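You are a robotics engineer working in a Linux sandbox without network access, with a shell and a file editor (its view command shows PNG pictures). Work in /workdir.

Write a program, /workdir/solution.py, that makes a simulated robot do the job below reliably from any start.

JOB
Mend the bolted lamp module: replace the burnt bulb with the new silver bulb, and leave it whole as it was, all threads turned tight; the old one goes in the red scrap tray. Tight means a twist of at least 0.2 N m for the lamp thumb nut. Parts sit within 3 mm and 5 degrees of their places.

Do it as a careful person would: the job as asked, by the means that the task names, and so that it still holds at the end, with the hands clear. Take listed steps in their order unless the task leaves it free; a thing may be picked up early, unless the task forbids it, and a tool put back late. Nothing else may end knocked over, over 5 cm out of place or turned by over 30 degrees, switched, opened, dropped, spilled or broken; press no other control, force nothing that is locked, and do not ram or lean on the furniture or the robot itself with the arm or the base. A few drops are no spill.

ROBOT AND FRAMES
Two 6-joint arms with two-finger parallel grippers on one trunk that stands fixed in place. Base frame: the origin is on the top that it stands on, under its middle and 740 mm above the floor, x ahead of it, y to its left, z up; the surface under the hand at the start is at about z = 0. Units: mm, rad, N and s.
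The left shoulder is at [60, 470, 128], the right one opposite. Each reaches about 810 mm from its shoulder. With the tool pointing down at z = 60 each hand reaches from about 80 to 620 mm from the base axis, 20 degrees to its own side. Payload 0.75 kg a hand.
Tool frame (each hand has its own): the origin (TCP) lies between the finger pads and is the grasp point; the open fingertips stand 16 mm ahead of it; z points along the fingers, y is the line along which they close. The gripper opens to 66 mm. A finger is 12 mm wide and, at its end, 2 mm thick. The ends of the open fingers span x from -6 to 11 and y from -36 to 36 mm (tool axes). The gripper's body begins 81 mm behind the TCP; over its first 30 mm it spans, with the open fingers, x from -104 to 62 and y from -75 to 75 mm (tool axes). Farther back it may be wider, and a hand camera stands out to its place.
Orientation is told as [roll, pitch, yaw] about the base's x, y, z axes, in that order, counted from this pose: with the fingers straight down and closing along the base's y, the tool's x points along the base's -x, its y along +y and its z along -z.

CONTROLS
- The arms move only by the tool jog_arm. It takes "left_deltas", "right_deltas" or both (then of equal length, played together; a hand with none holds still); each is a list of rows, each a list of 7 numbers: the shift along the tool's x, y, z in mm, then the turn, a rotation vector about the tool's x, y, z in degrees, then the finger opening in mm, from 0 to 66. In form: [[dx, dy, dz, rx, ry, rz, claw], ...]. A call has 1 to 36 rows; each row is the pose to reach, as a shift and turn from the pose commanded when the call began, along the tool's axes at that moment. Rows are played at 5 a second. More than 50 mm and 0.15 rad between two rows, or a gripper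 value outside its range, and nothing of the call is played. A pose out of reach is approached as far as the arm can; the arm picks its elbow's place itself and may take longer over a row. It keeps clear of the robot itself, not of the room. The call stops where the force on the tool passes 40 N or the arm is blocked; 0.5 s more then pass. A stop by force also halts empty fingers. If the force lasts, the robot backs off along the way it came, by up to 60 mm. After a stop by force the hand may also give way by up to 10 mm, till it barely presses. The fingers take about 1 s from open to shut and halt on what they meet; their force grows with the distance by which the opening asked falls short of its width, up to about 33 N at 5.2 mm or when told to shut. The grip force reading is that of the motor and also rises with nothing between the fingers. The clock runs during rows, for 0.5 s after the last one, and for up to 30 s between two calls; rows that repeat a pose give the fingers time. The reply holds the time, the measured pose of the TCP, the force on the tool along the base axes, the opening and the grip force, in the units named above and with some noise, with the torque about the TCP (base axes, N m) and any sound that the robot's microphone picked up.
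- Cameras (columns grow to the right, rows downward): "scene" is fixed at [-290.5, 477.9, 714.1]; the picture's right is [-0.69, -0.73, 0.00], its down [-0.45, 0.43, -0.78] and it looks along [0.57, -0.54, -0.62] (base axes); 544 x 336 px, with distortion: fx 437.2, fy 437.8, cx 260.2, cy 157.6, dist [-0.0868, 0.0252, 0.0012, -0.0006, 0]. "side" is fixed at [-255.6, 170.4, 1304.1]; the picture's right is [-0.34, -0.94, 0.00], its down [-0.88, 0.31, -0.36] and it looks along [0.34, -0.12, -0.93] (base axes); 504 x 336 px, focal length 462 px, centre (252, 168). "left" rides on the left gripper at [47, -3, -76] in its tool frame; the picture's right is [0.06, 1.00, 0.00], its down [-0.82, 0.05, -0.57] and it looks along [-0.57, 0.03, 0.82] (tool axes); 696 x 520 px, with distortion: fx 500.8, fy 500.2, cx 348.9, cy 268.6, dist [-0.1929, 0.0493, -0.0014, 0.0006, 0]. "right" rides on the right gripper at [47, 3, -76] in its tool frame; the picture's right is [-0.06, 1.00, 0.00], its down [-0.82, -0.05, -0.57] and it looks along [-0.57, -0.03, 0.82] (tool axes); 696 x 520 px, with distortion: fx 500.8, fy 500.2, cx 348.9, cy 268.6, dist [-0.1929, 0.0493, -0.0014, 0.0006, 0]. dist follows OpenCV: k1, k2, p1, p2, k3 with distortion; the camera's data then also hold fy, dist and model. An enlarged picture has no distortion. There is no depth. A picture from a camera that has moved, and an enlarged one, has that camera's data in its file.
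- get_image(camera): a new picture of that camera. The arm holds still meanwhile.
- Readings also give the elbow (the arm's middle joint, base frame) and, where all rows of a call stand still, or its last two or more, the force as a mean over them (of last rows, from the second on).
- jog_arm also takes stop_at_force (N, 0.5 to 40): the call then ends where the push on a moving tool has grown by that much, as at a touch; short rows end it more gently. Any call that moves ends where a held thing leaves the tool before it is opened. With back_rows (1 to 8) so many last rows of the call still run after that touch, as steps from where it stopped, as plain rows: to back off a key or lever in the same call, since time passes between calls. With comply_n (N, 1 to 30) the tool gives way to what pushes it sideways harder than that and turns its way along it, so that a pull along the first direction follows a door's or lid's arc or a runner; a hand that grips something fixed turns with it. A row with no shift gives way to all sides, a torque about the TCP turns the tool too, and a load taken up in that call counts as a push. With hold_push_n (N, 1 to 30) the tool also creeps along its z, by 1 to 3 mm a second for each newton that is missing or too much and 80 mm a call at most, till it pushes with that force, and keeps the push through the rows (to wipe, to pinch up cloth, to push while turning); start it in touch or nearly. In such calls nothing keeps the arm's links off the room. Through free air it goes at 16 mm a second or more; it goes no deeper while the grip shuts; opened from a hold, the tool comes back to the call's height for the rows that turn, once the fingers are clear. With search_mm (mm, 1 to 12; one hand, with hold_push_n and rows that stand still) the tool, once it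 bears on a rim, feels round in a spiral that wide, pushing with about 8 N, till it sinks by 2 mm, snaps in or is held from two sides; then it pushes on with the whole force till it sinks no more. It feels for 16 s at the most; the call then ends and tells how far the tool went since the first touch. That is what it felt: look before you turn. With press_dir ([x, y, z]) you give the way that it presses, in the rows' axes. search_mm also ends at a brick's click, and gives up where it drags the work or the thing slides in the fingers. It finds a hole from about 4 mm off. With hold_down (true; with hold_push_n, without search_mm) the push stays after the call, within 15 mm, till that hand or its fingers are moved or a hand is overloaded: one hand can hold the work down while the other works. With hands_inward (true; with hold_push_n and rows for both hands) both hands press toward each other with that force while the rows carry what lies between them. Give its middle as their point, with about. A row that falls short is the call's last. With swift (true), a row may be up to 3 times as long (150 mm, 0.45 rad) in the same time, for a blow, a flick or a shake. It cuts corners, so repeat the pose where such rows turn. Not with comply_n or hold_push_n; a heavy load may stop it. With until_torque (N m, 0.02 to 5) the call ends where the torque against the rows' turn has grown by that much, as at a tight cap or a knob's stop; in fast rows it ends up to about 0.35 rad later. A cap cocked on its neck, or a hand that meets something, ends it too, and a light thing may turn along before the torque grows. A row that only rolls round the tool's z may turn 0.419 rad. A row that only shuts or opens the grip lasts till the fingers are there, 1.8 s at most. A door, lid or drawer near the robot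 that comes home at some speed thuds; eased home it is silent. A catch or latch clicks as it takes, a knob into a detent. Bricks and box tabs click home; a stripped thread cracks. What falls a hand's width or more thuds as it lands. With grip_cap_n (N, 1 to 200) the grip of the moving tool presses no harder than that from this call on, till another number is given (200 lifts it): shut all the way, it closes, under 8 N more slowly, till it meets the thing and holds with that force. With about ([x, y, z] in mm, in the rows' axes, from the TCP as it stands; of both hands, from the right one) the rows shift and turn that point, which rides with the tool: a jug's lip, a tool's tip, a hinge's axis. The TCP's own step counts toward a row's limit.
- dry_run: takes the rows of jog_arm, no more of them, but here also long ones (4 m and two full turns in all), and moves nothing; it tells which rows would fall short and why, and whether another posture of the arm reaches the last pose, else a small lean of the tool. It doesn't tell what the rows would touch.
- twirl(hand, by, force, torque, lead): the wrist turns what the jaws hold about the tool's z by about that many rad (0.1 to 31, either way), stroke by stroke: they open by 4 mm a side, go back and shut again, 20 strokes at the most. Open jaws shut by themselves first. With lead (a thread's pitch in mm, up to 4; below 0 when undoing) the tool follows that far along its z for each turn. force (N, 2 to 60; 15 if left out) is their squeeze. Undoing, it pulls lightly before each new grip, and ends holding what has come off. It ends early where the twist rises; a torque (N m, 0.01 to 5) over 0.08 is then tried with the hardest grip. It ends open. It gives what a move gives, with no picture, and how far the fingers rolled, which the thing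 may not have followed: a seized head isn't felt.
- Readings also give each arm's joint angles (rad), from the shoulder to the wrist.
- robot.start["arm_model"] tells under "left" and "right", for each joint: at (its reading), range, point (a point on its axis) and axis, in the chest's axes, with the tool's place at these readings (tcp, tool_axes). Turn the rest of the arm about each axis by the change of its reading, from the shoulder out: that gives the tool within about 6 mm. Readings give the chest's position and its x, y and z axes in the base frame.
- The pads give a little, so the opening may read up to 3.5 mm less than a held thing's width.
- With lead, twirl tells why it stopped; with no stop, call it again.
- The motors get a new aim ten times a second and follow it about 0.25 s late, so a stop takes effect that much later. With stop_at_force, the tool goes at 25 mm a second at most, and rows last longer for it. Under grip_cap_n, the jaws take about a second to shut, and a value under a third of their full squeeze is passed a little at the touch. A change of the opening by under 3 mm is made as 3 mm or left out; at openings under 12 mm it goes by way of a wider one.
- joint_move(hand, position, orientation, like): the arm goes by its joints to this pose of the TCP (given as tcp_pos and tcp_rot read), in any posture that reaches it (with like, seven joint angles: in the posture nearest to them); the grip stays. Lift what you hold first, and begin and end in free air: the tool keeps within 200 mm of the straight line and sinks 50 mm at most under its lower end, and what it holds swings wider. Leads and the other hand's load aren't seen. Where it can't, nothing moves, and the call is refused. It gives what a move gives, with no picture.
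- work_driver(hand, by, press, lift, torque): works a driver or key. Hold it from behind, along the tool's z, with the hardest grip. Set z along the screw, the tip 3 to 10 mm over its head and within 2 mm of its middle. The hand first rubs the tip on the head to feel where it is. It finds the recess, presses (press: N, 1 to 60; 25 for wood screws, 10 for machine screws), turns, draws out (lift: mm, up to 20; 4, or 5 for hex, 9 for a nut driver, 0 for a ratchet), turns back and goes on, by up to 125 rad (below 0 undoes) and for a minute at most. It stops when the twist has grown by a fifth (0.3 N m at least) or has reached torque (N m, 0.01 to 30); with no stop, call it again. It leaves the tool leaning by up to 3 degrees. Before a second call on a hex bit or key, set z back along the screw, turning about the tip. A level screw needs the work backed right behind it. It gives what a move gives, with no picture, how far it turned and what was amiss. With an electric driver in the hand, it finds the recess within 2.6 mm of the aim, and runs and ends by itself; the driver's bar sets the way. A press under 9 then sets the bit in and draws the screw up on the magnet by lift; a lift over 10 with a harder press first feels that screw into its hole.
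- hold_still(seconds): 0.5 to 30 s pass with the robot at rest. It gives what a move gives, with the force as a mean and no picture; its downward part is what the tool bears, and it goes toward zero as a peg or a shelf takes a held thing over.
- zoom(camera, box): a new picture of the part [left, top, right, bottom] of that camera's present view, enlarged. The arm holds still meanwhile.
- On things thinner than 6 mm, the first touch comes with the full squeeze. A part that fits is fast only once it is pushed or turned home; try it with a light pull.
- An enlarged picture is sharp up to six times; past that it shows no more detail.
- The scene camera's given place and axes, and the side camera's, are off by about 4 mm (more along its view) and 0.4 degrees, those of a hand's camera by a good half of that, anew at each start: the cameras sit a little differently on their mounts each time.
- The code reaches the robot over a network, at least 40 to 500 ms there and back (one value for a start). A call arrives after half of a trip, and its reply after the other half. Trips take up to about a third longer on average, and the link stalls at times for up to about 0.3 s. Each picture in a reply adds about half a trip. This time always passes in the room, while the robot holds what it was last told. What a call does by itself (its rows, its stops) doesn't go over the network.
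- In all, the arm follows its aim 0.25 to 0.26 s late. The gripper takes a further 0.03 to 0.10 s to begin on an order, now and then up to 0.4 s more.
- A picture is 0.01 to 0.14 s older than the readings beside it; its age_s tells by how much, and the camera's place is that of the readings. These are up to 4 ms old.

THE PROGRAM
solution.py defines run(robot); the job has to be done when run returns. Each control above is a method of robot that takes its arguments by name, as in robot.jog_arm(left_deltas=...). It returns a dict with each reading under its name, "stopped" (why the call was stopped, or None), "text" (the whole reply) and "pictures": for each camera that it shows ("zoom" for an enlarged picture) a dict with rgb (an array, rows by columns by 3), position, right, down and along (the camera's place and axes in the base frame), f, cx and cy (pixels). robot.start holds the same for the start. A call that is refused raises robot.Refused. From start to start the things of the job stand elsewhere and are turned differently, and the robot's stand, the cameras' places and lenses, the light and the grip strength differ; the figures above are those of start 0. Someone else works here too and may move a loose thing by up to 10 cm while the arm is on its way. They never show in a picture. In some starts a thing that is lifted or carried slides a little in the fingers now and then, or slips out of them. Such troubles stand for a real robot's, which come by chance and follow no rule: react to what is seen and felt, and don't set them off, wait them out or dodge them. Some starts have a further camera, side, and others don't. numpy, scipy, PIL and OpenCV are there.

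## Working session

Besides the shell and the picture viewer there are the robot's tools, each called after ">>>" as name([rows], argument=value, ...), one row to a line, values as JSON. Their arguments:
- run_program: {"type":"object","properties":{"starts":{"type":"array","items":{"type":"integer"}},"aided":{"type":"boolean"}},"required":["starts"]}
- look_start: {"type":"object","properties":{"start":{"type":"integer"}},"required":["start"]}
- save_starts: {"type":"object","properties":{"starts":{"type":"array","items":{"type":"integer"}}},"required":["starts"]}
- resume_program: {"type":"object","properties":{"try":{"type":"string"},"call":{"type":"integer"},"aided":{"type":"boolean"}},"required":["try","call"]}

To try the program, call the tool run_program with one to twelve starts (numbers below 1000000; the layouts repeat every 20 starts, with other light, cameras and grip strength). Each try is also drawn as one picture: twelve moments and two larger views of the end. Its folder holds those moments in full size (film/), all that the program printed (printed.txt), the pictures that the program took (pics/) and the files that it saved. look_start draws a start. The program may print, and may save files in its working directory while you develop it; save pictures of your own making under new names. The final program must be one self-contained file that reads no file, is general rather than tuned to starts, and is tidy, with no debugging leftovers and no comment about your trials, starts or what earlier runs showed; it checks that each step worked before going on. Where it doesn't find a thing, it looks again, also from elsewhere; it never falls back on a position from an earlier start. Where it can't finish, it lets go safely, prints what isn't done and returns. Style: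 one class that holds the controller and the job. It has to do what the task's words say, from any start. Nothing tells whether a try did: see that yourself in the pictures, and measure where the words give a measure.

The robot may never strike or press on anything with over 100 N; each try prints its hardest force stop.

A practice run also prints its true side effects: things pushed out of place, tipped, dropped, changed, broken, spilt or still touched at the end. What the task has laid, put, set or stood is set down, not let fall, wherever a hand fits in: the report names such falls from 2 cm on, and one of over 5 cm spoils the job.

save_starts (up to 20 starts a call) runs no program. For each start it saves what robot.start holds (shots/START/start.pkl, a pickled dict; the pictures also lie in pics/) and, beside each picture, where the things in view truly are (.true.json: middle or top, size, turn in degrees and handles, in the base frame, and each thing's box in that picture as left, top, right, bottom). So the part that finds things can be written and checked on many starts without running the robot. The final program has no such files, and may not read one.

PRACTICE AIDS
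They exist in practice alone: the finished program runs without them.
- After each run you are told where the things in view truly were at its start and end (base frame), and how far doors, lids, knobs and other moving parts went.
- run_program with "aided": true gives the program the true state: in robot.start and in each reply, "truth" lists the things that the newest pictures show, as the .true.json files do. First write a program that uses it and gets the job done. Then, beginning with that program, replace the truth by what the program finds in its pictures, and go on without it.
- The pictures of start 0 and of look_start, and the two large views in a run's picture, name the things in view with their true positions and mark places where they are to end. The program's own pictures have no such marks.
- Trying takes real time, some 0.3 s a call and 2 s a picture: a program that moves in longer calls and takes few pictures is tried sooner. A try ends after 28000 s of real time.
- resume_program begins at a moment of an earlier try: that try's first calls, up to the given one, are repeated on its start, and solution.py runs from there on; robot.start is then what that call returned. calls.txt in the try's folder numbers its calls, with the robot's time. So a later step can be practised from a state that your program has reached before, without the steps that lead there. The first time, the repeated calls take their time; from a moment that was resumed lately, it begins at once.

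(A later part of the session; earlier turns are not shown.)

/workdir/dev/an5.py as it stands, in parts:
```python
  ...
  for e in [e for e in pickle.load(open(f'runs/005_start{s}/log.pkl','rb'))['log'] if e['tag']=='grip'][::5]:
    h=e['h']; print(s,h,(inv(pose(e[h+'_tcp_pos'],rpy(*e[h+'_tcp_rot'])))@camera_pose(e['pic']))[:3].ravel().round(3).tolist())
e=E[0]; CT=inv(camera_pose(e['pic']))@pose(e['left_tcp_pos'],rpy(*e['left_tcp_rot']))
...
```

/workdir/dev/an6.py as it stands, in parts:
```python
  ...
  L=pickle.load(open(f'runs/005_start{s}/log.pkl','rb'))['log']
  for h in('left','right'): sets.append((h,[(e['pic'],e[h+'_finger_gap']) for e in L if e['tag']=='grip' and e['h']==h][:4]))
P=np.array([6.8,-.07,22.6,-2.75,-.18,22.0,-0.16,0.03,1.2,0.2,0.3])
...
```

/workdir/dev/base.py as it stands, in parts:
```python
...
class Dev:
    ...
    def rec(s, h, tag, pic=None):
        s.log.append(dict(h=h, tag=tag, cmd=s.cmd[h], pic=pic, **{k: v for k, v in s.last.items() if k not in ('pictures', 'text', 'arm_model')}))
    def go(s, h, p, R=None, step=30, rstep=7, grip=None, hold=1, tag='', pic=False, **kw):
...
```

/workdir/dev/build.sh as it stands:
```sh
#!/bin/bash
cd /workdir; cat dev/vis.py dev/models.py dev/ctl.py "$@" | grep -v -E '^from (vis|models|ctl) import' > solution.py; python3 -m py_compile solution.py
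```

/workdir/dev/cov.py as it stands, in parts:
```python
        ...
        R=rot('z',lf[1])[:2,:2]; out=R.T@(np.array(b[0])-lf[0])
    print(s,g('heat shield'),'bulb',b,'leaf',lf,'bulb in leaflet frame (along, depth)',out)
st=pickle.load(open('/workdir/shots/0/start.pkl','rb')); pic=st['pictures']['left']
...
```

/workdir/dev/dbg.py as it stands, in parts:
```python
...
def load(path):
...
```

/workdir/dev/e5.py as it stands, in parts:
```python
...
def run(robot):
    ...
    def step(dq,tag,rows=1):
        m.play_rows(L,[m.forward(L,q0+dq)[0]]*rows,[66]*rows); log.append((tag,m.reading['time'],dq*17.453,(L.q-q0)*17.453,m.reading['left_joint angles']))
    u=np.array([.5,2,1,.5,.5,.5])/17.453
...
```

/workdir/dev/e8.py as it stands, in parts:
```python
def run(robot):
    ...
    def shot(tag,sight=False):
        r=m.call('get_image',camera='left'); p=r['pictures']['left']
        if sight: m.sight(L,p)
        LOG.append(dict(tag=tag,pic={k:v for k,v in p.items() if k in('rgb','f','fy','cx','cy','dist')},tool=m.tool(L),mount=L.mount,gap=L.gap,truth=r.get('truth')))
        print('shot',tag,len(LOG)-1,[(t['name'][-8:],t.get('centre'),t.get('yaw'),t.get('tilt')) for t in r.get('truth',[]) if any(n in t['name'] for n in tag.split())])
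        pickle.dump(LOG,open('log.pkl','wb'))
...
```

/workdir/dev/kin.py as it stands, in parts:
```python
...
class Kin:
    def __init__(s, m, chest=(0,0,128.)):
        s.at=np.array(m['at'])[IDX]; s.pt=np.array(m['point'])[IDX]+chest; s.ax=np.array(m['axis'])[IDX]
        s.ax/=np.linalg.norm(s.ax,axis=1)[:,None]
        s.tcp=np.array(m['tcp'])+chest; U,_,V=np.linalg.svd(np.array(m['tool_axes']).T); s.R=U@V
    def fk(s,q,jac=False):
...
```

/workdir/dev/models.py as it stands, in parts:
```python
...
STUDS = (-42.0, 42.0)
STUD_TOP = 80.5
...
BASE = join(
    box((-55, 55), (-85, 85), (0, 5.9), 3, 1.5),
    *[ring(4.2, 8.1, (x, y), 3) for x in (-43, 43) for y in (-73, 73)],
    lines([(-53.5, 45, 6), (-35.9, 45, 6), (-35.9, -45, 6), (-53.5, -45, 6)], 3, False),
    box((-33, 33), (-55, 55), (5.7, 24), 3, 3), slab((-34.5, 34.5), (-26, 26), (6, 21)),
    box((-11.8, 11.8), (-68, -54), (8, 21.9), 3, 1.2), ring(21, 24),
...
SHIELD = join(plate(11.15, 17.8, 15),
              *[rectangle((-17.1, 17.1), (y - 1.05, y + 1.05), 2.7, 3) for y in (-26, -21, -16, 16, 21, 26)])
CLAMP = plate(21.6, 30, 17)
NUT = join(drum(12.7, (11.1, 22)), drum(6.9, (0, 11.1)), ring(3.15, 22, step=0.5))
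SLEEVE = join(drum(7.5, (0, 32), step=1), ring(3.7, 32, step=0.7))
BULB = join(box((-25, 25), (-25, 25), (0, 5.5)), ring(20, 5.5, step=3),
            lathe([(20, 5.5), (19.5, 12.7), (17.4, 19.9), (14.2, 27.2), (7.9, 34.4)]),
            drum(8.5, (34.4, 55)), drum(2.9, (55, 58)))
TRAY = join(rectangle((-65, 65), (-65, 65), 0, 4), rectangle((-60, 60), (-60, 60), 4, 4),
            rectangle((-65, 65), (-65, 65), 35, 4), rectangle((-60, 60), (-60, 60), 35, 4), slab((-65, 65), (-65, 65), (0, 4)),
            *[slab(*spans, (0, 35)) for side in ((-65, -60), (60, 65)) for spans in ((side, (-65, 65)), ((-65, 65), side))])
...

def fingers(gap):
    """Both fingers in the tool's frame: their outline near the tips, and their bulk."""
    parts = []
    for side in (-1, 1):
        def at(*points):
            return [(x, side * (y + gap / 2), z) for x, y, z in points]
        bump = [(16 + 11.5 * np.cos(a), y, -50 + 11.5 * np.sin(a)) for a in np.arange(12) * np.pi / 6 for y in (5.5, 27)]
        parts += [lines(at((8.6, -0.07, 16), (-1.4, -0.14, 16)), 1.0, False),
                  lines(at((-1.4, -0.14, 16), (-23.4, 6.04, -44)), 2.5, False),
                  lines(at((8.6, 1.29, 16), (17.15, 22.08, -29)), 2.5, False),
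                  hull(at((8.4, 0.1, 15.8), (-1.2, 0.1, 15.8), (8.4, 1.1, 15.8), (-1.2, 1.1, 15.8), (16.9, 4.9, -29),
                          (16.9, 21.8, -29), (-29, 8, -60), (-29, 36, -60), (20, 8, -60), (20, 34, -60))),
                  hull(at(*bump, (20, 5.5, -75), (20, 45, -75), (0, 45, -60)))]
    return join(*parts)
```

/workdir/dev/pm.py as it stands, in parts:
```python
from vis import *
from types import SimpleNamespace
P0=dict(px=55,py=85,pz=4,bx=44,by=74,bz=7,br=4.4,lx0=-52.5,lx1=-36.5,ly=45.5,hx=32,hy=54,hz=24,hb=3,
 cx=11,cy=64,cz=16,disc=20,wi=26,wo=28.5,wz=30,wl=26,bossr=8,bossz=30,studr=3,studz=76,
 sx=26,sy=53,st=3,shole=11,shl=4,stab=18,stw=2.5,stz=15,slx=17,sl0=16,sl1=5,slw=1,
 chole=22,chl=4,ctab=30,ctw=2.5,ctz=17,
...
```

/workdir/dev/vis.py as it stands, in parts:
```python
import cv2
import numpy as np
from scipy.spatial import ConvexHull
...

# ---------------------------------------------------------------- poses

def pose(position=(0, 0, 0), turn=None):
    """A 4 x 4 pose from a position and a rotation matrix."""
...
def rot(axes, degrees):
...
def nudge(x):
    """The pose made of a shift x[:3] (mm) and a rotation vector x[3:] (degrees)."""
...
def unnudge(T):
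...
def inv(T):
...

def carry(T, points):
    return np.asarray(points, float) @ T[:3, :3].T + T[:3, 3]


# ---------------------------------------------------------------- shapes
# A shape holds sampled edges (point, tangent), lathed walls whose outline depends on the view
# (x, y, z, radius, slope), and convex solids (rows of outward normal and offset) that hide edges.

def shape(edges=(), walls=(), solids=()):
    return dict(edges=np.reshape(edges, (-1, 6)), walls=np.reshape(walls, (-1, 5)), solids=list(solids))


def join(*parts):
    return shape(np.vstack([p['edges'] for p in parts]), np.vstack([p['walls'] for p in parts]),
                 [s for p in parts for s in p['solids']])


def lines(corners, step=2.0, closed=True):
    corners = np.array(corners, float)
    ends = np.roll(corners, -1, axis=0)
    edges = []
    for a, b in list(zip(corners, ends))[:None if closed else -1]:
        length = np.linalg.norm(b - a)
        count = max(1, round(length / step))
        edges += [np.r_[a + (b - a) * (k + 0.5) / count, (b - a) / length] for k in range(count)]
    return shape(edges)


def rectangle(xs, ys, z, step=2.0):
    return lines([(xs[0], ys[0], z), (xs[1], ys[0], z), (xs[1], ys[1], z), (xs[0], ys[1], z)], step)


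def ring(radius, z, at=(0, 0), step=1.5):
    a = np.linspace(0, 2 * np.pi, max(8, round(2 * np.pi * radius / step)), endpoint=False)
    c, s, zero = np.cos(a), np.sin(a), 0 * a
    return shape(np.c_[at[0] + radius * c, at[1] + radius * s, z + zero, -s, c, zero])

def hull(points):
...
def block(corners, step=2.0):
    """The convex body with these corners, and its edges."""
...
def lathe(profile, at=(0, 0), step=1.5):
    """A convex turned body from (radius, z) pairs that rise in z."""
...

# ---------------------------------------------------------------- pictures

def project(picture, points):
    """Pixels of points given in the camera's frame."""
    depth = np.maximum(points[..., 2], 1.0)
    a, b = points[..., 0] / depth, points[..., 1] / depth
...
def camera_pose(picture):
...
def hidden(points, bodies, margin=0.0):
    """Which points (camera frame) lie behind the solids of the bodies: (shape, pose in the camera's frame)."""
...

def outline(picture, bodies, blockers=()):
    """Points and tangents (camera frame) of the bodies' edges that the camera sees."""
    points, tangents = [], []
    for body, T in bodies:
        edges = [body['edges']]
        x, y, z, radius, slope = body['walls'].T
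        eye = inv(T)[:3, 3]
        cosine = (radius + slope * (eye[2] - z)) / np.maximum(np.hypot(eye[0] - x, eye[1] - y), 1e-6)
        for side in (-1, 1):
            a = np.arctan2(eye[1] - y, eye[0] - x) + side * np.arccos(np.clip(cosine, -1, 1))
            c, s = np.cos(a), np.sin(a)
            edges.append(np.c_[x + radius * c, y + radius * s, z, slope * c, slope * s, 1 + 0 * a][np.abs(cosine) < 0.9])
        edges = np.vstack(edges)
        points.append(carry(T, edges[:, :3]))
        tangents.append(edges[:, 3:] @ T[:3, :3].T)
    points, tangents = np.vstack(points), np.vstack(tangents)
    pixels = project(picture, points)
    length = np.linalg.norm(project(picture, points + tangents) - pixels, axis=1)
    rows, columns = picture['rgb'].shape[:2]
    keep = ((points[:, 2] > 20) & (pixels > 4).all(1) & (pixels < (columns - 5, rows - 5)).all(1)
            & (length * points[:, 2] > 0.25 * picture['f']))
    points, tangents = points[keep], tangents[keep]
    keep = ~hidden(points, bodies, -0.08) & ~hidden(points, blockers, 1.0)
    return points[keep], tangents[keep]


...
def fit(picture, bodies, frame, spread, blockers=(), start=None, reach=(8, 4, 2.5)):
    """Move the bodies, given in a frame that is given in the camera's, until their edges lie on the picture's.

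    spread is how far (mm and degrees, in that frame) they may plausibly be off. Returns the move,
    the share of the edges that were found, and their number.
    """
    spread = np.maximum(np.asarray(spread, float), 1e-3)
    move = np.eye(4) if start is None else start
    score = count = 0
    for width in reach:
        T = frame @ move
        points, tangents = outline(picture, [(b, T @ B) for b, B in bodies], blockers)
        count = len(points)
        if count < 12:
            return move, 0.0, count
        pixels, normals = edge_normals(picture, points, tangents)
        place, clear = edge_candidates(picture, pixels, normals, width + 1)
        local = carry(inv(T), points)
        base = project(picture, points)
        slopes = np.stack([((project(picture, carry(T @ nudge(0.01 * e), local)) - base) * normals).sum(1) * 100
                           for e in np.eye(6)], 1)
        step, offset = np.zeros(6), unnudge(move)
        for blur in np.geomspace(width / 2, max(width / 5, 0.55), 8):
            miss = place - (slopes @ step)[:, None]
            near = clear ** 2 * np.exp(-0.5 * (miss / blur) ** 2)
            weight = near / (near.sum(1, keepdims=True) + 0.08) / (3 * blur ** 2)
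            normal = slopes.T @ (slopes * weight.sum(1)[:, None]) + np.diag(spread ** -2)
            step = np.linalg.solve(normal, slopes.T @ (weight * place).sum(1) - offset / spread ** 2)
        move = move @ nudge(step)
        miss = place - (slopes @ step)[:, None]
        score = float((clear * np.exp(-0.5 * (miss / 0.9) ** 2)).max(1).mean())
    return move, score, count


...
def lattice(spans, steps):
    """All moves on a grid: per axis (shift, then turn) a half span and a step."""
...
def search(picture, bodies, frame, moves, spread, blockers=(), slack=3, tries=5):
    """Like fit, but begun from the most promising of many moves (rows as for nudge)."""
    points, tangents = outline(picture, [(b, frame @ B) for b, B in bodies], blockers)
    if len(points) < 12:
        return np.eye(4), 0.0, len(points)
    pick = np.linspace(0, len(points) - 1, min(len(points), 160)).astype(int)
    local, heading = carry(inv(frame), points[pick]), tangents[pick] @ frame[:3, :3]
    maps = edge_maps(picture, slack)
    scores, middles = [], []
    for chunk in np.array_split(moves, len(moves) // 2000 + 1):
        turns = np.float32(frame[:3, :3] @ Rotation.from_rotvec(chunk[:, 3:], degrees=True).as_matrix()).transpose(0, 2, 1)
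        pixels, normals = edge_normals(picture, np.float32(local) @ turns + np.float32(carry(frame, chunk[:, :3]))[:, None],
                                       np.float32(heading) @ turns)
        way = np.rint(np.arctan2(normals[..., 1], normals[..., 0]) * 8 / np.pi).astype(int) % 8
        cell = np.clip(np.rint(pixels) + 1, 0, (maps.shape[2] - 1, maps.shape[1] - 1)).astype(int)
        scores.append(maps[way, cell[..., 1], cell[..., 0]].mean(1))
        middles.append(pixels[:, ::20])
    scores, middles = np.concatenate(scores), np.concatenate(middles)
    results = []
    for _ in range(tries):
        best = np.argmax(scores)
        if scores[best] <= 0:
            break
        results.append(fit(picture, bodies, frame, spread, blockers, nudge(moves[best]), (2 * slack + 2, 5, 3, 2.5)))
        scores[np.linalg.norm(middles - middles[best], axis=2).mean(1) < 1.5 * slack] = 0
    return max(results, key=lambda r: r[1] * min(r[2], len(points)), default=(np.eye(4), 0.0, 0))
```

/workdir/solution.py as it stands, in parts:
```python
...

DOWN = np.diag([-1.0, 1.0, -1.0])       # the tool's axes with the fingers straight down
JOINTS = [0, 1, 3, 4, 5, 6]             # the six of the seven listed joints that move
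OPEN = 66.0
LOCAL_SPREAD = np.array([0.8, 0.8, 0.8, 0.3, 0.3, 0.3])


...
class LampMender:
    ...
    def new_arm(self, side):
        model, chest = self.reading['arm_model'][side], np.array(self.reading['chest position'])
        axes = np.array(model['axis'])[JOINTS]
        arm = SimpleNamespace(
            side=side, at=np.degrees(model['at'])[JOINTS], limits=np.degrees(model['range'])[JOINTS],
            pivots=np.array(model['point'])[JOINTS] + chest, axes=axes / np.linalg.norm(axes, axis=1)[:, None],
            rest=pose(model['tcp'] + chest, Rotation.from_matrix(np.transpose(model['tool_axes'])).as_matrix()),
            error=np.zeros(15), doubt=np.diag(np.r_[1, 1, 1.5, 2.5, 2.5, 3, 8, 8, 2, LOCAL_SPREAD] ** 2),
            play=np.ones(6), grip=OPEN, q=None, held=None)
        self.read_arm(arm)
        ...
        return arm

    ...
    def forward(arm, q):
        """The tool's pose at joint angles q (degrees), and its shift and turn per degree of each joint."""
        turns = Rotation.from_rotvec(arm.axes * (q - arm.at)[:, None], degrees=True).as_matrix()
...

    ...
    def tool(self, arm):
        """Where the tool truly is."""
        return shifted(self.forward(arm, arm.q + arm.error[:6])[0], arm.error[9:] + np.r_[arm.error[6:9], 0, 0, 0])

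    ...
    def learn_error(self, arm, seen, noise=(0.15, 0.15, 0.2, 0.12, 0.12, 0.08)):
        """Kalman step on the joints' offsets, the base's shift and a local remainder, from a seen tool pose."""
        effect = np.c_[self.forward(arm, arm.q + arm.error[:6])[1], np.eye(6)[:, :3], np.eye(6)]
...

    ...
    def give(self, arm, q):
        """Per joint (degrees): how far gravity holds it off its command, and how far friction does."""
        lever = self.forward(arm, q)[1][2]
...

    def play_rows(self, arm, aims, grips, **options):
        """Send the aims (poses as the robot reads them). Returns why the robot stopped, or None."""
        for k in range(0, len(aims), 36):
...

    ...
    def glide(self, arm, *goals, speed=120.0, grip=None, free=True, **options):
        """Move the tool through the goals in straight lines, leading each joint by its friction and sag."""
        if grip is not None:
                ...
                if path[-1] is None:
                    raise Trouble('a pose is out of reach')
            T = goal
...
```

```bash
cd /workdir && mkdir -p dev/old && cp dev/vis.py dev/ctl.py dev/models.py dev/devlib.py dev/old/ && python3 - <<'EOF'
s=open('dev/vis.py').read()
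s=s.replace("import cv2\n","from types import SimpleNamespace\n\nimport cv2\n",1)
s=s.replace('''def carry(T, points):
    return np.asarray(points, float) @ T[:3, :3].T + T[:3, 3]
''','''def carry(T, points):
    return np.asarray(points, float) @ T[:3, :3].T + T[:3, 3]


def difference(a, b):
    """Shift and turn, in base axes, that lead from pose a to pose b."""
    return np.r_[b[:3, 3] - a[:3, 3], Rotation.from_matrix(b[:3, :3] @ a[:3, :3].T).as_rotvec(degrees=True)]


def shifted(T, x):
    """Pose T moved by a shift, and perhaps a turn about its own origin, in base axes."""
    turn = Rotation.from_rotvec(x[3:], degrees=True).as_matrix() if len(x) == 6 else np.eye(3)
    return pose(T[:3, 3] + x[:3], turn @ T[:3, :3])


def raised(T, height):
    return shifted(T, (0, 0, height))


def spun(T, degrees):
    """Pose T turned about its own z."""
    return T @ pose(turn=rot('z', degrees))


def upright(position, yaw=0.0, pitch=0.0):
    """The pose of a tool that points down."""
    return pose(position, rot('yz', (pitch, yaw)) @ DOWN)


def yaw_of(tool):
    return np.degrees(np.arctan2(-tool[0, 1], tool[1, 1]))


def lean_of(T):
    return np.degrees(np.arccos(np.clip(T[2, 2], -1, 1)))
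''')
s=s.replace("# ---------------------------------------------------------------- poses\n","DOWN = np.diag([-1.0, 1.0, -1.0])       # the tool's axes with the fingers straight down\n\n\n# ---------------------------------------------------------------- poses\n")
s=s.replace('''    spread is how far (mm and degrees, in that frame) they may plausibly be off. Returns the move,
    the share of the edges that were found, and their number.
''','''    spread is how far (mm and degrees, in that frame) they may plausibly be off. Returns the move, the share
    of the edges that were found (score), their number (count) and what they tell about the move (information).
''')
s=s.replace("    score = count = 0\n","")
s=s.replace('''        count = len(points)
        if count < 12:
            return move, 0.0, count
''','''        if len(points) < 12:
            return NO_MATCH
''')
s=s.replace('''            normal = slopes.T @ (slopes * weight.sum(1)[:, None]) + np.diag(spread ** -2)
            step = np.linalg.solve(normal, slopes.T @ (weight * place).sum(1) - offset / spread ** 2)
        move = move @ nudge(step)
        miss = place - (slopes @ step)[:, None]
        score = float((clear * np.exp(-0.5 * (miss / 0.9) ** 2)).max(1).mean())
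    return move, score, count
''','''            information = slopes.T @ (slopes * weight.sum(1)[:, None])
            step = np.linalg.solve(information + np.diag(spread ** -2),
                                   slopes.T @ (weight * place).sum(1) - offset / spread ** 2)
        move = move @ nudge(step)
    miss = place - (slopes @ step)[:, None]
    score = float((clear * np.exp(-0.5 * (miss / 0.9) ** 2)).max(1).mean())
    return SimpleNamespace(move=move, score=score, count=len(points), information=information)
''')
s=s.replace("        return np.eye(4), 0.0, len(points)\n","        return NO_MATCH\n")
s=s.replace("key=lambda r: r[1] * min(r[2], len(points)), default=(np.eye(4), 0.0, 0))","key=lambda r: r.score * min(r.count, len(points)), default=NO_MATCH)")
s=s.replace("# ---------------------------------------------------------------- pictures\n","# ---------------------------------------------------------------- pictures\n\nNO_MATCH = SimpleNamespace(move=np.eye(4), score=0.0, count=0)\n\n")
s=s.replace('''def outline(picture''','''def distance(points, bodies):
    """About how far each point is from the nearest solid of the bodies."""
    return np.min([(carry(inv(T), points) @ planes[:, :3].T + planes[:, 3]).max(1)
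                   for body, T in bodies for planes in body['solids']], axis=0)


def outline(picture''')
open('dev/vis.py','w').write(s)
s=open('dev/models.py').read()
s=s[:s.index("WHOLE=")]+'''ROBOT = join(lathe([(25, 0), (25, 900)]), lathe([(45, 0), (45, 60)]),
             *[lathe([(105, 0), (105, 170)], (60, y)) for y in (-470, 470)])
'''+s[s.index("\n\ndef fingers"):]
s=s.replace("def fingers(gap):","@lru_cache(None)\ndef fingers(gap):")
s+='''

def hand_points(gap):
    """Points on the outside of the fingers, the camera and the gripper's body, in the tool's frame."""
    return np.array([(x, side * y, z) for side in (-1, 1) for x, y, z in
                     [(x, gap / 2 + 1.5 + 0.46 * up, 16 - up) for up in range(0, 70, 6) for x in (-2 - 0.37 * up, 9 + 0.19 * up)]
                     + [(62, 20, -70), (45, 55, -81), (0, 75, -81), (-60, 55, -81), (-104, 25, -90)]])
'''
open('dev/models.py','w').write(s)
s=open('dev/vis.py').read()
open('dev/vis.py','w').write("from functools import lru_cache\n"+s)
EOF
cat > dev/ctl.py <<'EOF'
from vis import *
from models import *


def thing(name, body, height, reach, period, width=0, opening=0, grip_height=0, seat=None, entry=None):
    """A loose thing. reach: its radius; period: the turn that leaves it the same (0 if round); width, opening and
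    grip_height: how it is gripped; seat: its place in the module; entry: the height at which it meets its guides."""
    return SimpleNamespace(name=name, body=body, height=height, reach=reach, period=period, width=width,
                           opening=opening, grip_height=grip_height, seat=None if seat is None else pose(seat),
                           entry=entry, pose=None)


JOINTS = [0, 1, 3, 4, 5, 6]             # the six of the seven listed joints that move
OPEN, SHUT = 66.0, 0.0
CRUISE = 97.0                           # the height at which things and fingertips clear the module
LOCAL_SPREAD = np.array([0.8, 0.8, 0.8, 0.3, 0.3, 0.3])
CELL = 4.0
TABLE = np.stack(np.meshgrid(np.arange(0, 600, CELL), np.arange(-540, 540, CELL), 0.0, indexing='ij'), -1)[:, :, 0]


class Trouble(Exception):
    """The job cannot go on."""


class Astray(Exception):
    """A thing is not where it was thought to be."""


def disc(radius):
    return cv2.getStructuringElement(cv2.MORPH_ELLIPSE, (2 * round(radius / CELL) + 1,) * 2)


def count_around(cells, kernel):
    return cv2.filter2D(np.float32(cells), -1, np.float32(kernel), borderType=cv2.BORDER_CONSTANT)


class LampMender:
    def __init__(self, robot):
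        self.robot = robot
        self.reading = dict(robot.start)
        self.arms = [self.new_arm(side) for side in ('left', 'right')]
        self.nuts = [thing('thumb nut', NUT, 22, 13, 0, 25.4, 40, 25, (0, y, 67.7), STUD_TOP) for y in STUDS]
        self.shield = thing('heat shield', SHIELD, 15, 59, 180, 52, OPEN, 18, (0, 0, 65), STUD_TOP)
        self.sleeves = [thing('spacer sleeve', SLEEVE, 32, 8, 0, 15, 32, 32, (0, y, 33), STUD_TOP) for y in STUDS]
        self.clamp = thing('bulb clamp', CLAMP, 17, 59, 180, 52, OPEN, 20, (0, 0, 30), STUD_TOP)
        self.old_bulb = thing('burnt bulb', BULB, 58, 35, 90, 17, 36, 55, (0, 0, 24), 30)
        self.new_bulb = thing('new bulb', BULB, 58, 35, 90, 17, 36, 55, (0, 0, 24), 30)
        self.tray = thing('scrap tray', TRAY, 35, 92, 90)
        self.stack = [self.old_bulb, self.clamp, *self.sleeves, self.shield, *self.nuts]
        self.things = [*self.stack, self.new_bulb, self.tray]
        self.module = None
        self.bare = np.zeros(TABLE.shape[:2], bool)
        self.seen = np.zeros(TABLE.shape[:2], bool)
        self.obstacles = [(ROBOT, pose())]

    # ------------------------------------------------------------ arms and readings

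    def new_arm(self, side):
        model, chest = self.reading['arm_model'][side], np.array(self.reading['chest position'])
        axes = np.array(model['axis'])[JOINTS]
        arm = SimpleNamespace(
            side=side, sign=1 if side == 'left' else -1, at=np.degrees(model['at'])[JOINTS],
            limits=np.degrees(model['range'])[JOINTS], pivots=np.array(model['point'])[JOINTS] + chest,
            axes=axes / np.linalg.norm(axes, axis=1)[:, None],
            zero=pose(model['tcp'] + chest, Rotation.from_matrix(np.transpose(model['tool_axes'])).as_matrix()),
            error=np.zeros(15), doubt=np.diag(np.r_[2, 1.5, 2, 2.5, 2.5, 3, 15, 15, 2, LOCAL_SPREAD] ** 2),
            grip=OPEN, q=None, held=None, hold=None, resting=False, placed=False)
        self.read_arm(arm)
        sag, play = self.give(arm, arm.q)
        arm.aim = self.forward(arm, arm.q + sag + play * (0, 0.8, 0, 0, 0, 0))[0]
        picture = self.reading['pictures'][side]
        arm.mount = inv(self.forward(arm, arm.q)[0]) @ camera_pose(picture)
        match = search(picture, [(fingers(OPEN), pose())], inv(arm.mount),
                       lattice((9, 6, 10, 0, 0, 0), (0.5, 0.5, 1, 1, 1, 1)), (4, 4, 4, 0.25, 0.25, 0.25))
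        arm.mount = inv(match.move) @ arm.mount
        return arm

    @staticmethod
    def forward(arm, q):
        """The tool's pose at joint angles q (degrees), and its shift and turn per degree of each joint."""
        turns = Rotation.from_rotvec(arm.axes * (q - arm.at)[:, None], degrees=True).as_matrix()
        T, pivots, axes = np.eye(4), [], []
        for pivot, axis, turn in zip(arm.pivots, arm.axes, turns):
            pivots.append(carry(T, pivot))
            axes.append(T[:3, :3] @ axis)
            T = T @ pose(pivot - turn @ pivot, turn)
        T = T @ arm.zero
        return T, np.vstack([np.radians(np.cross(axes, T[:3, 3] - pivots)).T, np.transpose(axes)])

    def read_arm(self, arm):
        q = np.degrees(self.reading[arm.side + '_joint angles'])[JOINTS]
        read = pose(self.reading[arm.side + '_tcp_pos'],
                    Rotation.from_euler('xyz', self.reading[arm.side + '_tcp_rot']).as_matrix() @ DOWN)
        T, jacobian = self.forward(arm, q)
        weight = np.array([0.05] * 3 + [0.02] * 3) ** -2
        q = q + np.linalg.solve(jacobian.T * weight @ jacobian + 0.02 ** -2 * np.eye(6),
                                jacobian.T * weight @ difference(T, read))
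        if arm.q is not None:
            keep = np.r_[np.ones(9), np.full(6, np.exp(-np.abs(q - arm.q).sum() / 60))]
            arm.error = arm.error * keep
            arm.doubt = arm.doubt * np.outer(keep, keep) + np.diag((1 - keep ** 2) * np.r_[np.zeros(9), LOCAL_SPREAD ** 2])
        arm.q, arm.gap = q, self.reading[arm.side + '_finger_gap']

    def call(self, name, **arguments):
        reply = getattr(self.robot, name)(**arguments)
        if 'time' in reply:
            self.reading.update(reply)
            for arm in self.arms:
                self.read_arm(arm)
        return reply

    def tool(self, arm):
        """Where the tool truly is."""
        return shifted(self.forward(arm, arm.q + arm.error[:6])[0], arm.error[9:] + np.r_[arm.error[6:9], 0, 0, 0])

    def camera(self, arm):
        return self.tool(arm) @ arm.mount

    def joints_for(self, arm, goal, q):
        """The joint readings, next to q, at which the tool truly is at the goal; None if there are none."""
        goal = shifted(goal, -arm.error[9:] - np.r_[arm.error[6:9], 0, 0, 0])
        for _ in range(30):
            T, jacobian = self.forward(arm, q + arm.error[:6])
            miss = difference(T, goal)
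            if np.abs(miss).max() < 0.005:
                return q
            step = np.linalg.solve(jacobian.T @ jacobian + 1e-4 * np.eye(6), jacobian.T @ miss)
            q = q + step * min(1, 25 / np.abs(step).max())
        return None

    def reaches(self, arm, goal):
        """Whether the arm gets to the goal with its elbow still bent and no joint near its end."""
        if np.linalg.norm(goal[:2, 3] - arm.pivots[0, :2]) > 600:
            return False
        q = self.joints_for(arm, goal, np.r_[60, 10, 80, 0, 90, 60 + yaw_of(goal)])
        return q is not None and q[2] > 38 and (q > arm.limits[:, 0] + 3).all() and (q < arm.limits[:, 1] - 3).all()

    def learn_error(self, arm, seen, noise):
        """Kalman step on the joints' offsets, the base's shift and a local remainder, from a seen tool pose."""
        effect = np.c_[self.forward(arm, arm.q + arm.error[:6])[1], np.eye(6)[:, :3], np.eye(6)]
        gain = arm.doubt @ effect.T @ np.linalg.inv(effect @ arm.doubt @ effect.T + noise)
        before = arm.error
        for _ in range(3):
            arm.error = before + gain @ (difference(self.tool(arm), seen) + effect @ (arm.error - before))
        arm.doubt = arm.doubt - gain @ effect @ arm.doubt + np.diag(np.r_[np.zeros(9), 0.1 * LOCAL_SPREAD ** 2])

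    # ------------------------------------------------------------ motion

    def give(self, arm, q):
        """Per joint (degrees): how far gravity holds it off its command, and how far friction does."""
        lever = self.forward(arm, q)[1][2]
        return np.array([0, 0.164, 0.066, 0, 0, 0]) * lever, np.array([0.18, 0.17 + 0.115 * abs(lever[1]), 0.46, 0.2, 0.26, 0.24])

    def play_rows(self, arm, aims, grips, **options):
        """Send the aims (poses as the robot reads them). Returns why the robot stopped, or None."""
        arm.grip, stopped = grips[-1], None
        for k in range(0, len(aims), 36):
            rows = [[*map(float, unnudge(inv(arm.aim) @ aim)), float(grip)]
                    for aim, grip in zip(aims[k:k + 36], grips[k:k + 36])]
            stopped = self.call('jog_arm', **{arm.side + '_deltas': rows}, **options)['stopped']
            arm.aim = aims[k:k + 36][-1]
            if stopped:
                arm.aim = self.forward(arm, arm.q + self.give(arm, arm.q)[0])[0]
                break
        if arm.held and arm.gap < arm.held.width - 6:
            lost, arm.held = arm.held, None
            lost.pose = self.tool(arm) @ arm.hold
            raise Astray(lost)
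        return stopped

    def jaws(self, arm, opening, **options):
        self.play_rows(arm, [arm.aim] * 2, [opening] * 2, **options)

    def glide(self, arm, *goals, speed=130.0, touching=False, **options):
        """Move the tool through the goals in straight lines, leading each joint by its friction and sag."""
        T, path = self.tool(arm), [arm.q]
        for goal in goals:
            way = difference(T, goal)
            count = int(np.ceil(max(np.linalg.norm(way[:3]) / (speed / 5), np.linalg.norm(way[3:]) / 7, len(goals) == 1) - 0.01))
            for share in np.arange(1, count + 1) / max(count, 1):
                path.append(self.joints_for(arm, shifted(T, way * share), path[-1]))
                if path[-1] is None:
                    raise Trouble('a pose is out of reach')
            T = goal
        if len(path) == 1:
            return None
        steps = np.diff(path, axis=0)
        heading = np.clip(steps * len(steps) / 0.03, -1, 1)
        gives = [self.give(arm, q) for q in path]
        commands = [q + sag + play * h for q, (sag, play), h in zip(path, gives, np.vstack([heading[:1], heading]))]
        commands += [commands[-1]] * 2 + [path[-1] + gives[-1][0]]
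        stopped = self.play_rows(arm, [self.forward(arm, q)[0] for q in commands], [arm.grip] * len(commands), **options)
        if not touching and not stopped:
            moved = (np.abs(arm.q - path[max(0, len(path) - 4)]) > 0.1) & (np.abs(heading[-1]) == 1)
            arm.aim = self.forward(arm, commands[-1] - 0.4 * (path[-1] - arm.q) * moved)[0]
        return stopped

    def settle(self, arm, goal, tolerance=1.0, tries=4):
        """Go to a goal close by, again and again till the readings say that the tool is there."""
        for _ in range(tries):
            miss = difference(self.tool(arm), goal)
            if np.hypot(*miss[:2]) < tolerance and abs(miss[2]) < 1.2 and np.abs(miss[3:]).max() < 1.0:
                return True
            if self.glide(arm, goal, speed=50):
                raise Trouble('the hand met something')
        return False

    def travel(self, arm, goal):
        """Go to the goal up, across and down, once the other arm is out of the way."""
        for other in self.arms:
            if other is not arm:
                self.rest(other)
        self.cross(arm, goal)
        arm.resting = False

    def cross(self, arm, goal):
        height = CRUISE + (arm.held.grip_height if arm.held else 20)
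        start, end = (raised(T, max(0, height - T[2, 3])) for T in (self.tool(arm), goal))
        middle = upright((start[:3, 3] + end[:3, 3]) / 2, (yaw_of(start) + yaw_of(end)) / 2)
        far_turn = abs(yaw_of(start) - yaw_of(end)) > 150
        if self.glide(arm, start, *[middle] * far_turn, end, goal):
            raise Trouble('the arm was stopped on its way')

    def rest(self, arm):
        if not arm.resting:
            self.cross(arm, upright((230, 380 * arm.sign, 250)))
            arm.resting = True

    # ------------------------------------------------------------ seeing

    def scenery(self, without=()):
        """The module and all the things whose places are known, as bodies in the base frame."""
        held = [arm.held for arm in self.arms]
        return [(BASE, self.module)] * (self.module is not None) + [
            (t.body, t.pose) for t in self.things if t.pose is not None and not any(t is u for u in (*without, *held))]

    def in_the_way(self, arm, bodies):
        """The fingers, what they hold and these bodies, in the camera's frame."""
        view = inv(self.camera(arm))
        held = [(arm.held.body, inv(arm.mount) @ arm.hold)] if arm.held else []
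        return [(fingers(round(arm.gap)), inv(arm.mount)), *held, *[(body, view @ T) for body, T in bodies]]

    def look(self, arm):
        """A new picture, from which the pose of a held part and that of the tool are corrected."""
        picture = self.call('get_image', camera=arm.side)['pictures'][arm.side]
        if arm.held:
            self.see_hold(arm, picture)
        if self.module is not None:
            self.see_module(arm, picture)
        return picture

    def see_module(self, arm, picture):
        """Correct the knowledge of the tool's pose by the module's edges. Returns whether they were seen."""
        frame = inv(self.camera(arm)) @ self.module
        if arm.placed:
            bodies, blockers = [(BASE, pose())], self.in_the_way(arm, self.scenery()[1:])
            match = search(picture, bodies, frame, lattice((4, 4, 0, 0, 0, 0), (1, 1, 1, 1, 1, 1)), (3, 3, 3, 1, 1, 1), blockers, tries=2)
        else:
            bodies = [(BASE, pose())] + [(part.body, part.seat) for part in self.stack]
            match = search(picture, bodies, frame, lattice((70, 70, 0, 0, 0, 10), (3.5, 3.5, 1, 1, 1, 2.5)),
                           (40, 40, 20, 5, 5, 5), self.in_the_way(arm, []), slack=4, tries=6)
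        if match.score < 0.42 or match.count < 90:
            return False
        tool, axes = self.tool(arm), self.module[:3, :3].T
        lever = np.radians(np.cross(np.eye(3), self.module[:3, 3] - tool[:3, 3])).T
        effect = np.block([[axes, axes @ lever], [np.zeros((3, 3)), axes]])
        noise = np.linalg.inv(effect.T @ match.information @ effect / 9 + 1e-4 * np.eye(6)) + np.diag([0.1] * 3 + [0.04] * 3) ** 2
        self.learn_error(arm, self.module @ inv(match.move) @ inv(self.module) @ tool, noise)
        arm.placed = True
        return True

    def see_hold(self, arm, picture):
        """Correct the knowledge of how the part sits in the fingers."""
        part, blockers = arm.held, [(fingers(round(arm.gap)), inv(arm.mount))]
        frame = inv(arm.mount) @ pose((3, 0, 8))
        bodies = [(part.body, pose((-3, 0, -8)) @ arm.hold)]
        twist = 2.0 if part.body is BULB else 0.3
        match = search(picture, bodies, frame, lattice((2, 0, 2, 0, 0, 0), (0.5, 1, 1, 1, 1, 1)), (1.5, 1, 1.5, 0.3, 0.7, twist), blockers, tries=2)
        wide = search(picture, bodies, frame, lattice((9, 0, 12, 0, 24, 0), (0.6, 1, 1.2, 1, 3, 1)), (6, 1, 6, 0.5, 12, 3 * twist), blockers, tries=4)
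        if wide.score > match.score + 0.04:
            match = wide
        if match.score > 0.3:
            arm.hold = pose((3, 0, 8)) @ match.move @ bodies[0][1]

    def locate(self, arm, picture, part, span, spread=None):
        """Correct a thing's pose, known within span mm, from a picture. Returns whether it was seen there."""
        turn = 0 if not part.period else part.period / 2 if span > 20 else span / 2
        moves = lattice((span, span, 0, 0, 0, turn), (span / 12 + 0.3,) * 2 + (1, 1, 1, 120 / part.reach))
        match = search(picture, [(part.body, pose())], inv(self.camera(arm)) @ part.pose, moves,
                       spread or (span, span, 1.2, 0.4, 0.4, turn), self.in_the_way(arm, self.scenery([part])), tries=3)
        if match.score < 0.4 or match.count < 30:
            return False
        part.pose = part.pose @ match.move
        return True

    # ------------------------------------------------------------ the table

    def table_cells(self, arm, picture, bodies):
        """Which cells of the table the picture shows beside these bodies, and which of them look like bare table."""
        points = carry(inv(self.camera(arm)), TABLE.reshape(-1, 3))
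        pixels = project(picture, points)
        seen = ((pixels > 3) & (pixels < np.array(picture['rgb'].shape[1::-1]) - 4)).all(1) & (np.hypot(*points.T[:2]) < points[:, 2])
        seen[seen] = ~hidden(points[seen], self.in_the_way(arm, bodies + self.obstacles[:1]), 3.0)
        colour = cv2.remap(np.log(cv2.blur(np.float32(picture['rgb']), (5, 5)) + 8), np.float32(pixels.reshape(*TABLE.shape[:2], 2)), None, cv2.INTER_LINEAR)
        seen = seen.reshape(TABLE.shape[:2])
        near = seen & (TABLE[..., 0] < 270)
        if near.sum() < 200:
            return seen & False, seen & False
        off = colour - np.median(colour[near], axis=0)
        light = off.mean(2)
        return seen, seen & (np.linalg.norm(off - light[..., None], axis=2) < 0.07) & (light > -0.6)

    def blobs(self, seen, bare, reach):
        """The places where something about that large stands amid bare table, the clearest first."""
        inner, outer = disc(reach + 6), disc(reach + 36)
        marks = seen & ~bare
        filled, ring = count_around(marks, inner), count_around(seen, outer) - count_around(seen, inner)
        stray = (count_around(marks, outer) - filled) / np.maximum(ring, 1)
        merit = (filled / inner.sum() - stray) * (stray < 0.5) * (ring > 0.3 * (outer.sum() - inner.sum()))
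        peaks = (merit > 0.1) & (merit >= cv2.dilate(merit, disc(reach + 10)))
        return TABLE[peaks][np.argsort(-merit[peaks])][:5]

    def spot(self, arm, picture, bodies, reach, period, others):
        """The best match for upright bodies among what a picture shows on the table: (score, pose)."""
        view, blockers, best = inv(self.camera(arm)), self.in_the_way(arm, others), (0.0, None)
        span = 24 + 0.3 * reach
        for place in self.blobs(*self.table_cells(arm, picture, others), reach):
            for yaw in range(0, max(period, 1), 90):
                frame = pose(place, rot('z', yaw))
                moves = lattice((span, span, 0, 0, 0, 45 * bool(period)), (2.5, 2.5, 1, 1, 1, min(11, 250 / reach)))
                match = search(picture, bodies, view @ frame, moves, (60, 60, 3, 1, 1, 90) if arm.placed else (60, 60, 20, 5, 5, 90), blockers, tries=3)
                if match.count > 0.15 * sum(len(body['edges']) for body, _ in bodies) and match.score > best[0]:
                    best = match.score, frame @ match.move
        return best

    def lookouts(self, arm, x=200):
        views = [upright((x, y * arm.sign, 250), 0, 24) for y in (20, 170, 310)]
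        return [view for view in views if self.reaches(arm, view)]

    def find_module(self):
        whole = [(BASE, pose())] + [(part.body, part.seat) for part in self.stack]
        for x in (200, 260, 160):
            for arm in self.arms:
                for view in self.lookouts(arm, x):
                    self.travel(arm, view)
                    score, found = self.spot(arm, self.look(arm), whole, 90, 360, [])
                    if score > 0.45:
                        self.module = pose(found[:3, 3] * (1, 1, 0), rot('z', yaw_of(found)))
                        for part in self.stack:
                            part.pose = self.module @ part.seat
                        return arm
        raise Trouble('the module was not found')

    def take_bearings(self, arm):
        """Learn the arm's errors from several views of the module."""
        middle, seen = self.module[:3, 3], 0
        for height, side, yaw, pitch in ((230, 30, 0, 18), (200, 60, -40, 10), (170, 0, 35, 5), (230, 80, 0, 0), (200, 120, -60, 0)):
            for back in (0, 40, 80, 120):
                turn = yaw * arm.sign if back < 40 else -60 * arm.sign
                view = upright((max(middle[0] - 20, 130), middle[1] + (side + back) * arm.sign, height), turn, pitch if back < 80 else 0)
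                if self.reaches(arm, view):
                    self.travel(arm, view)
                    seen += self.see_module(arm, self.call('get_image', camera=arm.side)['pictures'][arm.side])
                    break
            if seen == 3:
                return
        if not seen:
            raise Trouble(f'the {arm.side} hand cannot make out the module')

    def survey(self, arm, wanted, x=200):
        """Map the bare table on the arm's side, and look there for the wanted things."""
        for view in self.lookouts(arm, x):
            self.travel(arm, view)
            picture = self.look(arm)
            seen, bare = self.table_cells(arm, picture, [])
            self.seen |= seen
            self.bare |= bare
            for part in wanted:
                score, found = self.spot(arm, picture, [(part.body, pose())], part.reach, part.period, self.scenery([part]))
                if score > max(0.42, part.score):
                    part.score, part.pose = score, pose(found[:3, 3] * (1, 1, 0), rot('z', yaw_of(found)))

    def mark_obstacles(self):
        """Whatever is large and no part of the job counts as a tall obstacle."""
        strange = self.seen & ~self.bare & (distance(TABLE.reshape(-1, 3), self.scenery() + self.obstacles[:1]).reshape(self.bare.shape) > 25)
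        count, labels = cv2.connectedComponents(cv2.morphologyEx(np.uint8(strange), cv2.MORPH_OPEN, disc(25)))
        self.obstacles[1:] = [(hull(np.vstack([TABLE[labels == k], TABLE[labels == k] + (0, 0, 300)])), pose()) for k in range(1, count)]

    # ------------------------------------------------------------ planning

    def crowding(self, tool, part):
        """How badly the open hand at this pose crowds the things round the part."""
        points = carry(tool, hand_points(part.opening))
        return sum((np.maximum(margin - distance(points, bodies), 0) ** 2).sum()
                   for margin, bodies in ((8, self.scenery([part])), (10, self.obstacles)))

    def best_pose(self, arm, part, tools):
        """Of these tool poses, the one that the arm reaches and that crowds least, or None."""
        height = CRUISE + part.grip_height
        for tool in sorted(tools, key=lambda T: self.crowding(T, part) + 0.3 * abs(yaw_of(T) + 15 * arm.sign)):
            if abs(yaw_of(tool)) < 125 and self.reaches(arm, tool) and self.reaches(arm, raised(tool, height - tool[2, 3])):
                return tool
        return None

    def grasp_for(self, arm, part, place):
        """The tool pose for gripping the part when it stands at that place, or None."""
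        yaws = yaw_of(place) + np.array([-270, -90, 90, 270]) if part.period == 180 else range(-90, 91, 15)
        return self.best_pose(arm, part, [upright(place[:3, 3] + (0, 0, part.grip_height), yaw) for yaw in yaws])

    def free_place(self, part, arms):
        """A place on the bare table, close to the module, at which all these arms can grip the part."""
        cells = TABLE.reshape(-1, 3) + (0, 0, 2)
        clear = distance(cells, self.scenery([part]) + self.obstacles).reshape(self.bare.shape)
        clear = np.minimum(clear, CELL * cv2.distanceTransform(np.uint8(self.bare), cv2.DIST_L2, 5) + 12)
        if part.period == 180:
            clear = cv2.erode(np.float32(clear), np.ones((1, 15), np.uint8))
        places = TABLE[::3, ::3][(clear[::3, ::3] > 28 + min(part.reach, 26)) & (TABLE[::3, ::3, 0] > 105)]
        shoulders = np.array([arm.pivots[0, :2] for arm in arms])
        stretch = np.linalg.norm(places[:, None, :2] - shoulders, axis=2).max(1)
        cost = np.linalg.norm(places - self.module[:3, 3], axis=1) + np.maximum(stretch - 470, 0)
        places = [pose(place) for place in places[np.argsort(cost)][np.sort(cost) < np.inf] if np.linalg.norm(place[:2] - shoulders, axis=1).max() < 560]
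        for allowed in (1, 300):
            for place in places[:150]:
                grasps = [self.grasp_for(arm, part, place) for arm in arms]
                if all(grasp is not None and self.crowding(grasp, part) < allowed for grasp in grasps):
                    return place
        raise Trouble(f'there is no free place for the {part.name}')

    def arms_for(self, part, *places):
        """The arms that can grip the part at all these places: the one at work first, if it is not far stretched."""
        def effort(arm):
            return max(np.linalg.norm(place[:2, 3] - arm.pivots[0, :2]) for place in places) + 50 * arm.resting
        return sorted((arm for arm in self.arms if all(self.grasp_for(arm, part, place) is not None for place in places)), key=effort)

    # ------------------------------------------------------------ picking and placing

    def view_for(self, tool, height):
        """The pose from which the camera has a clear view of what lies under the tool pose."""
        return raised(tool, height - tool[2, 3]) @ pose((15, 0, 0))

    def reach_round(self, arm, part):
        """Bring the open fingers round the part, by what the camera shows of it."""
        grasp = self.grasp_for(arm, part, part.pose)
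        arm.grip = part.opening
        view = self.view_for(grasp, max(CRUISE + 25, grasp[2, 3] + 45))
        self.travel(arm, view if self.reaches(arm, view) else view @ pose((-15, 0, 0)))
        if not self.locate(arm, self.look(arm), part, 14):
            raise Astray(part)

        def goal():
            yaw = yaw_of(grasp)
            if part.period == 180:
                yaw += (yaw_of(part.pose) - yaw) % 180 - 90
            return upright(part.pose[:3, 3] + (0, 0, part.grip_height), yaw)
        if self.glide(arm, raised(goal(), 30), goal(), speed=70):
            raise Trouble(f'the hand met something at the {part.name}')
        if not self.locate(arm, self.look(arm), part, 4):
            raise Astray(part)
        self.settle(arm, goal())

    def squeeze(self, arm, part):
        self.jaws(arm, SHUT)
        if not part.width - 5 < arm.gap < part.width + 3:
            self.jaws(arm, part.opening)
            raise Astray(part)
        arm.held, arm.hold = part, inv(self.tool(arm)) @ part.pose
        if part.period == 180:
            arm.hold = pose(turn=rot('z', 90 - yaw_of(arm.hold) % 180)) @ arm.hold
        arm.hold = shifted(arm.hold, (0, -carry(arm.hold, (0, 0, part.grip_height - 8))[1], 0))

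    def lift(self, arm):
        """Draw the held part straight up, clear of the module, and see how it sits in the fingers."""
        tool = self.tool(arm)
        self.glide(arm, raised(tool, CRUISE - (tool @ arm.hold)[2, 3]), speed=45, touching=True)
        self.look(arm)

    def pick(self, arm, part):
        self.reach_round(arm, part)
        if part.body is NUT and part.pose[2, 3] > 40:
            self.unscrew(arm, part)
        else:
            self.squeeze(arm, part)
        self.lift(arm)

    def landing(self, arm, place):
        """The place, turned in one of the ways that leave the held part the same, so that the hand has room."""
        part = arm.held
        turns = range(0, 360, part.period or 15)
        tools = [spun(place, turn) @ inv(arm.hold) for turn in turns]
        tool = self.best_pose(arm, part, tools)
        if tool is None:
            raise Trouble(f'the place for the {part.name} is out of reach')
        return tool @ arm.hold

    def release(self, arm):
        part, arm.held = arm.held, None
        part.pose = self.tool(arm) @ arm.hold
        self.jaws(arm, part.opening)
        tool = self.tool(arm)
        self.glide(arm, raised(tool, max(35, min(70, CRUISE + 20 - tool[2, 3]))), speed=70)

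    def set_down(self, arm, place):
        """Stand the held part on the table or in the tray."""
        part, place = arm.held, self.landing(arm, place)
        self.travel(arm, raised(place, 12) @ inv(arm.hold))
        self.look(arm)
        self.glide(arm, raised(place, -1) @ inv(arm.hold), speed=20, touching=True)
        self.release(arm)
        part.pose = pose((*part.pose[:2, 3], place[2, 3]), rot('z', yaw_of(part.pose)))
        if not self.locate(arm, self.look(arm), part, 8):
            raise Astray(part)

    def insert(self, arm):
        """Lower the held part over its studs or into its pocket, till it rests."""
        part = arm.held
        seat = self.landing(arm, self.module @ part.seat)

        def at(height):
            return raised(seat, height - seat[2, 3]) @ inv(arm.hold)

        def foot():
            return (self.tool(arm) @ arm.hold)[2, 3]
        for attempt in range(8):
            self.travel(arm, at(CRUISE + 6))
            self.look(arm)
            self.glide(arm, at(STUD_TOP + 6), at(part.entry + 2.5), speed=40)
            self.look(arm)
            self.settle(arm, at(part.entry + 2), 0.45, 6)
            self.glide(arm, at(part.entry - 4.5), speed=12, touching=True)
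            if foot() < part.entry - 2.2:
                rest = 74 if part.body is NUT else seat[2, 3]
                self.glide(arm, at(rest - 1), speed=25, touching=True)
                self.look(arm)
                if foot() < rest + 2:
                    return
            self.lift(arm)
        raise Trouble(f'the {part.name} does not go into its place')

    # ------------------------------------------------------------ threads

    def roll(self, arm, *moves, **options):
        """Turn the wrist alone: each move is (degrees clockwise, opening, degrees a row)."""
        aims, grips, aim = [], [], arm.aim
        for degrees, opening, step in moves:
            count = max(1, int(np.ceil(abs(degrees) / step)))
            aims += [spun(aim, degrees * (k + 1) / count) for k in range(count)]
            grips += [opening] * count
            aim = aims[-1]
        return self.play_rows(arm, aims, grips, **options)

    def stroke_ends(self, arm, nut):
        """The lowest and highest yaw between which the hand can swing round the nut."""
        free = [yaw for yaw in range(-120, 121, 10) if self.reaches(arm, upright(nut.pose[:3, 3] + (0, 0, nut.grip_height), yaw))]
        low = max(min(free), min(-90, max(free) - 180))
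        return low, min(max(free), low + 180)

    def comes_up(self, arm):
        """Pull lightly. If the nut holds, give the pull up again."""
        aim, tool = arm.aim, self.tool(arm)
        self.glide(arm, raised(tool, 7), speed=35, touching=True)
        if self.tool(arm)[2, 3] - tool[2, 3] > 4:
            return True
        self.play_rows(arm, [aim], [arm.grip])
        return False

    def unscrew(self, arm, nut):
        low, high = self.stroke_ends(arm, nut)
        self.roll(arm, (yaw_of(self.tool(arm)) - low, nut.opening, 23))
        for stroke in range(40):
            self.settle(arm, upright(nut.pose[:3, 3] + (0, 0, nut.grip_height), low), 1.2, 2)
            self.roll(arm, (0, SHUT, 1), (low - high, SHUT, 23))
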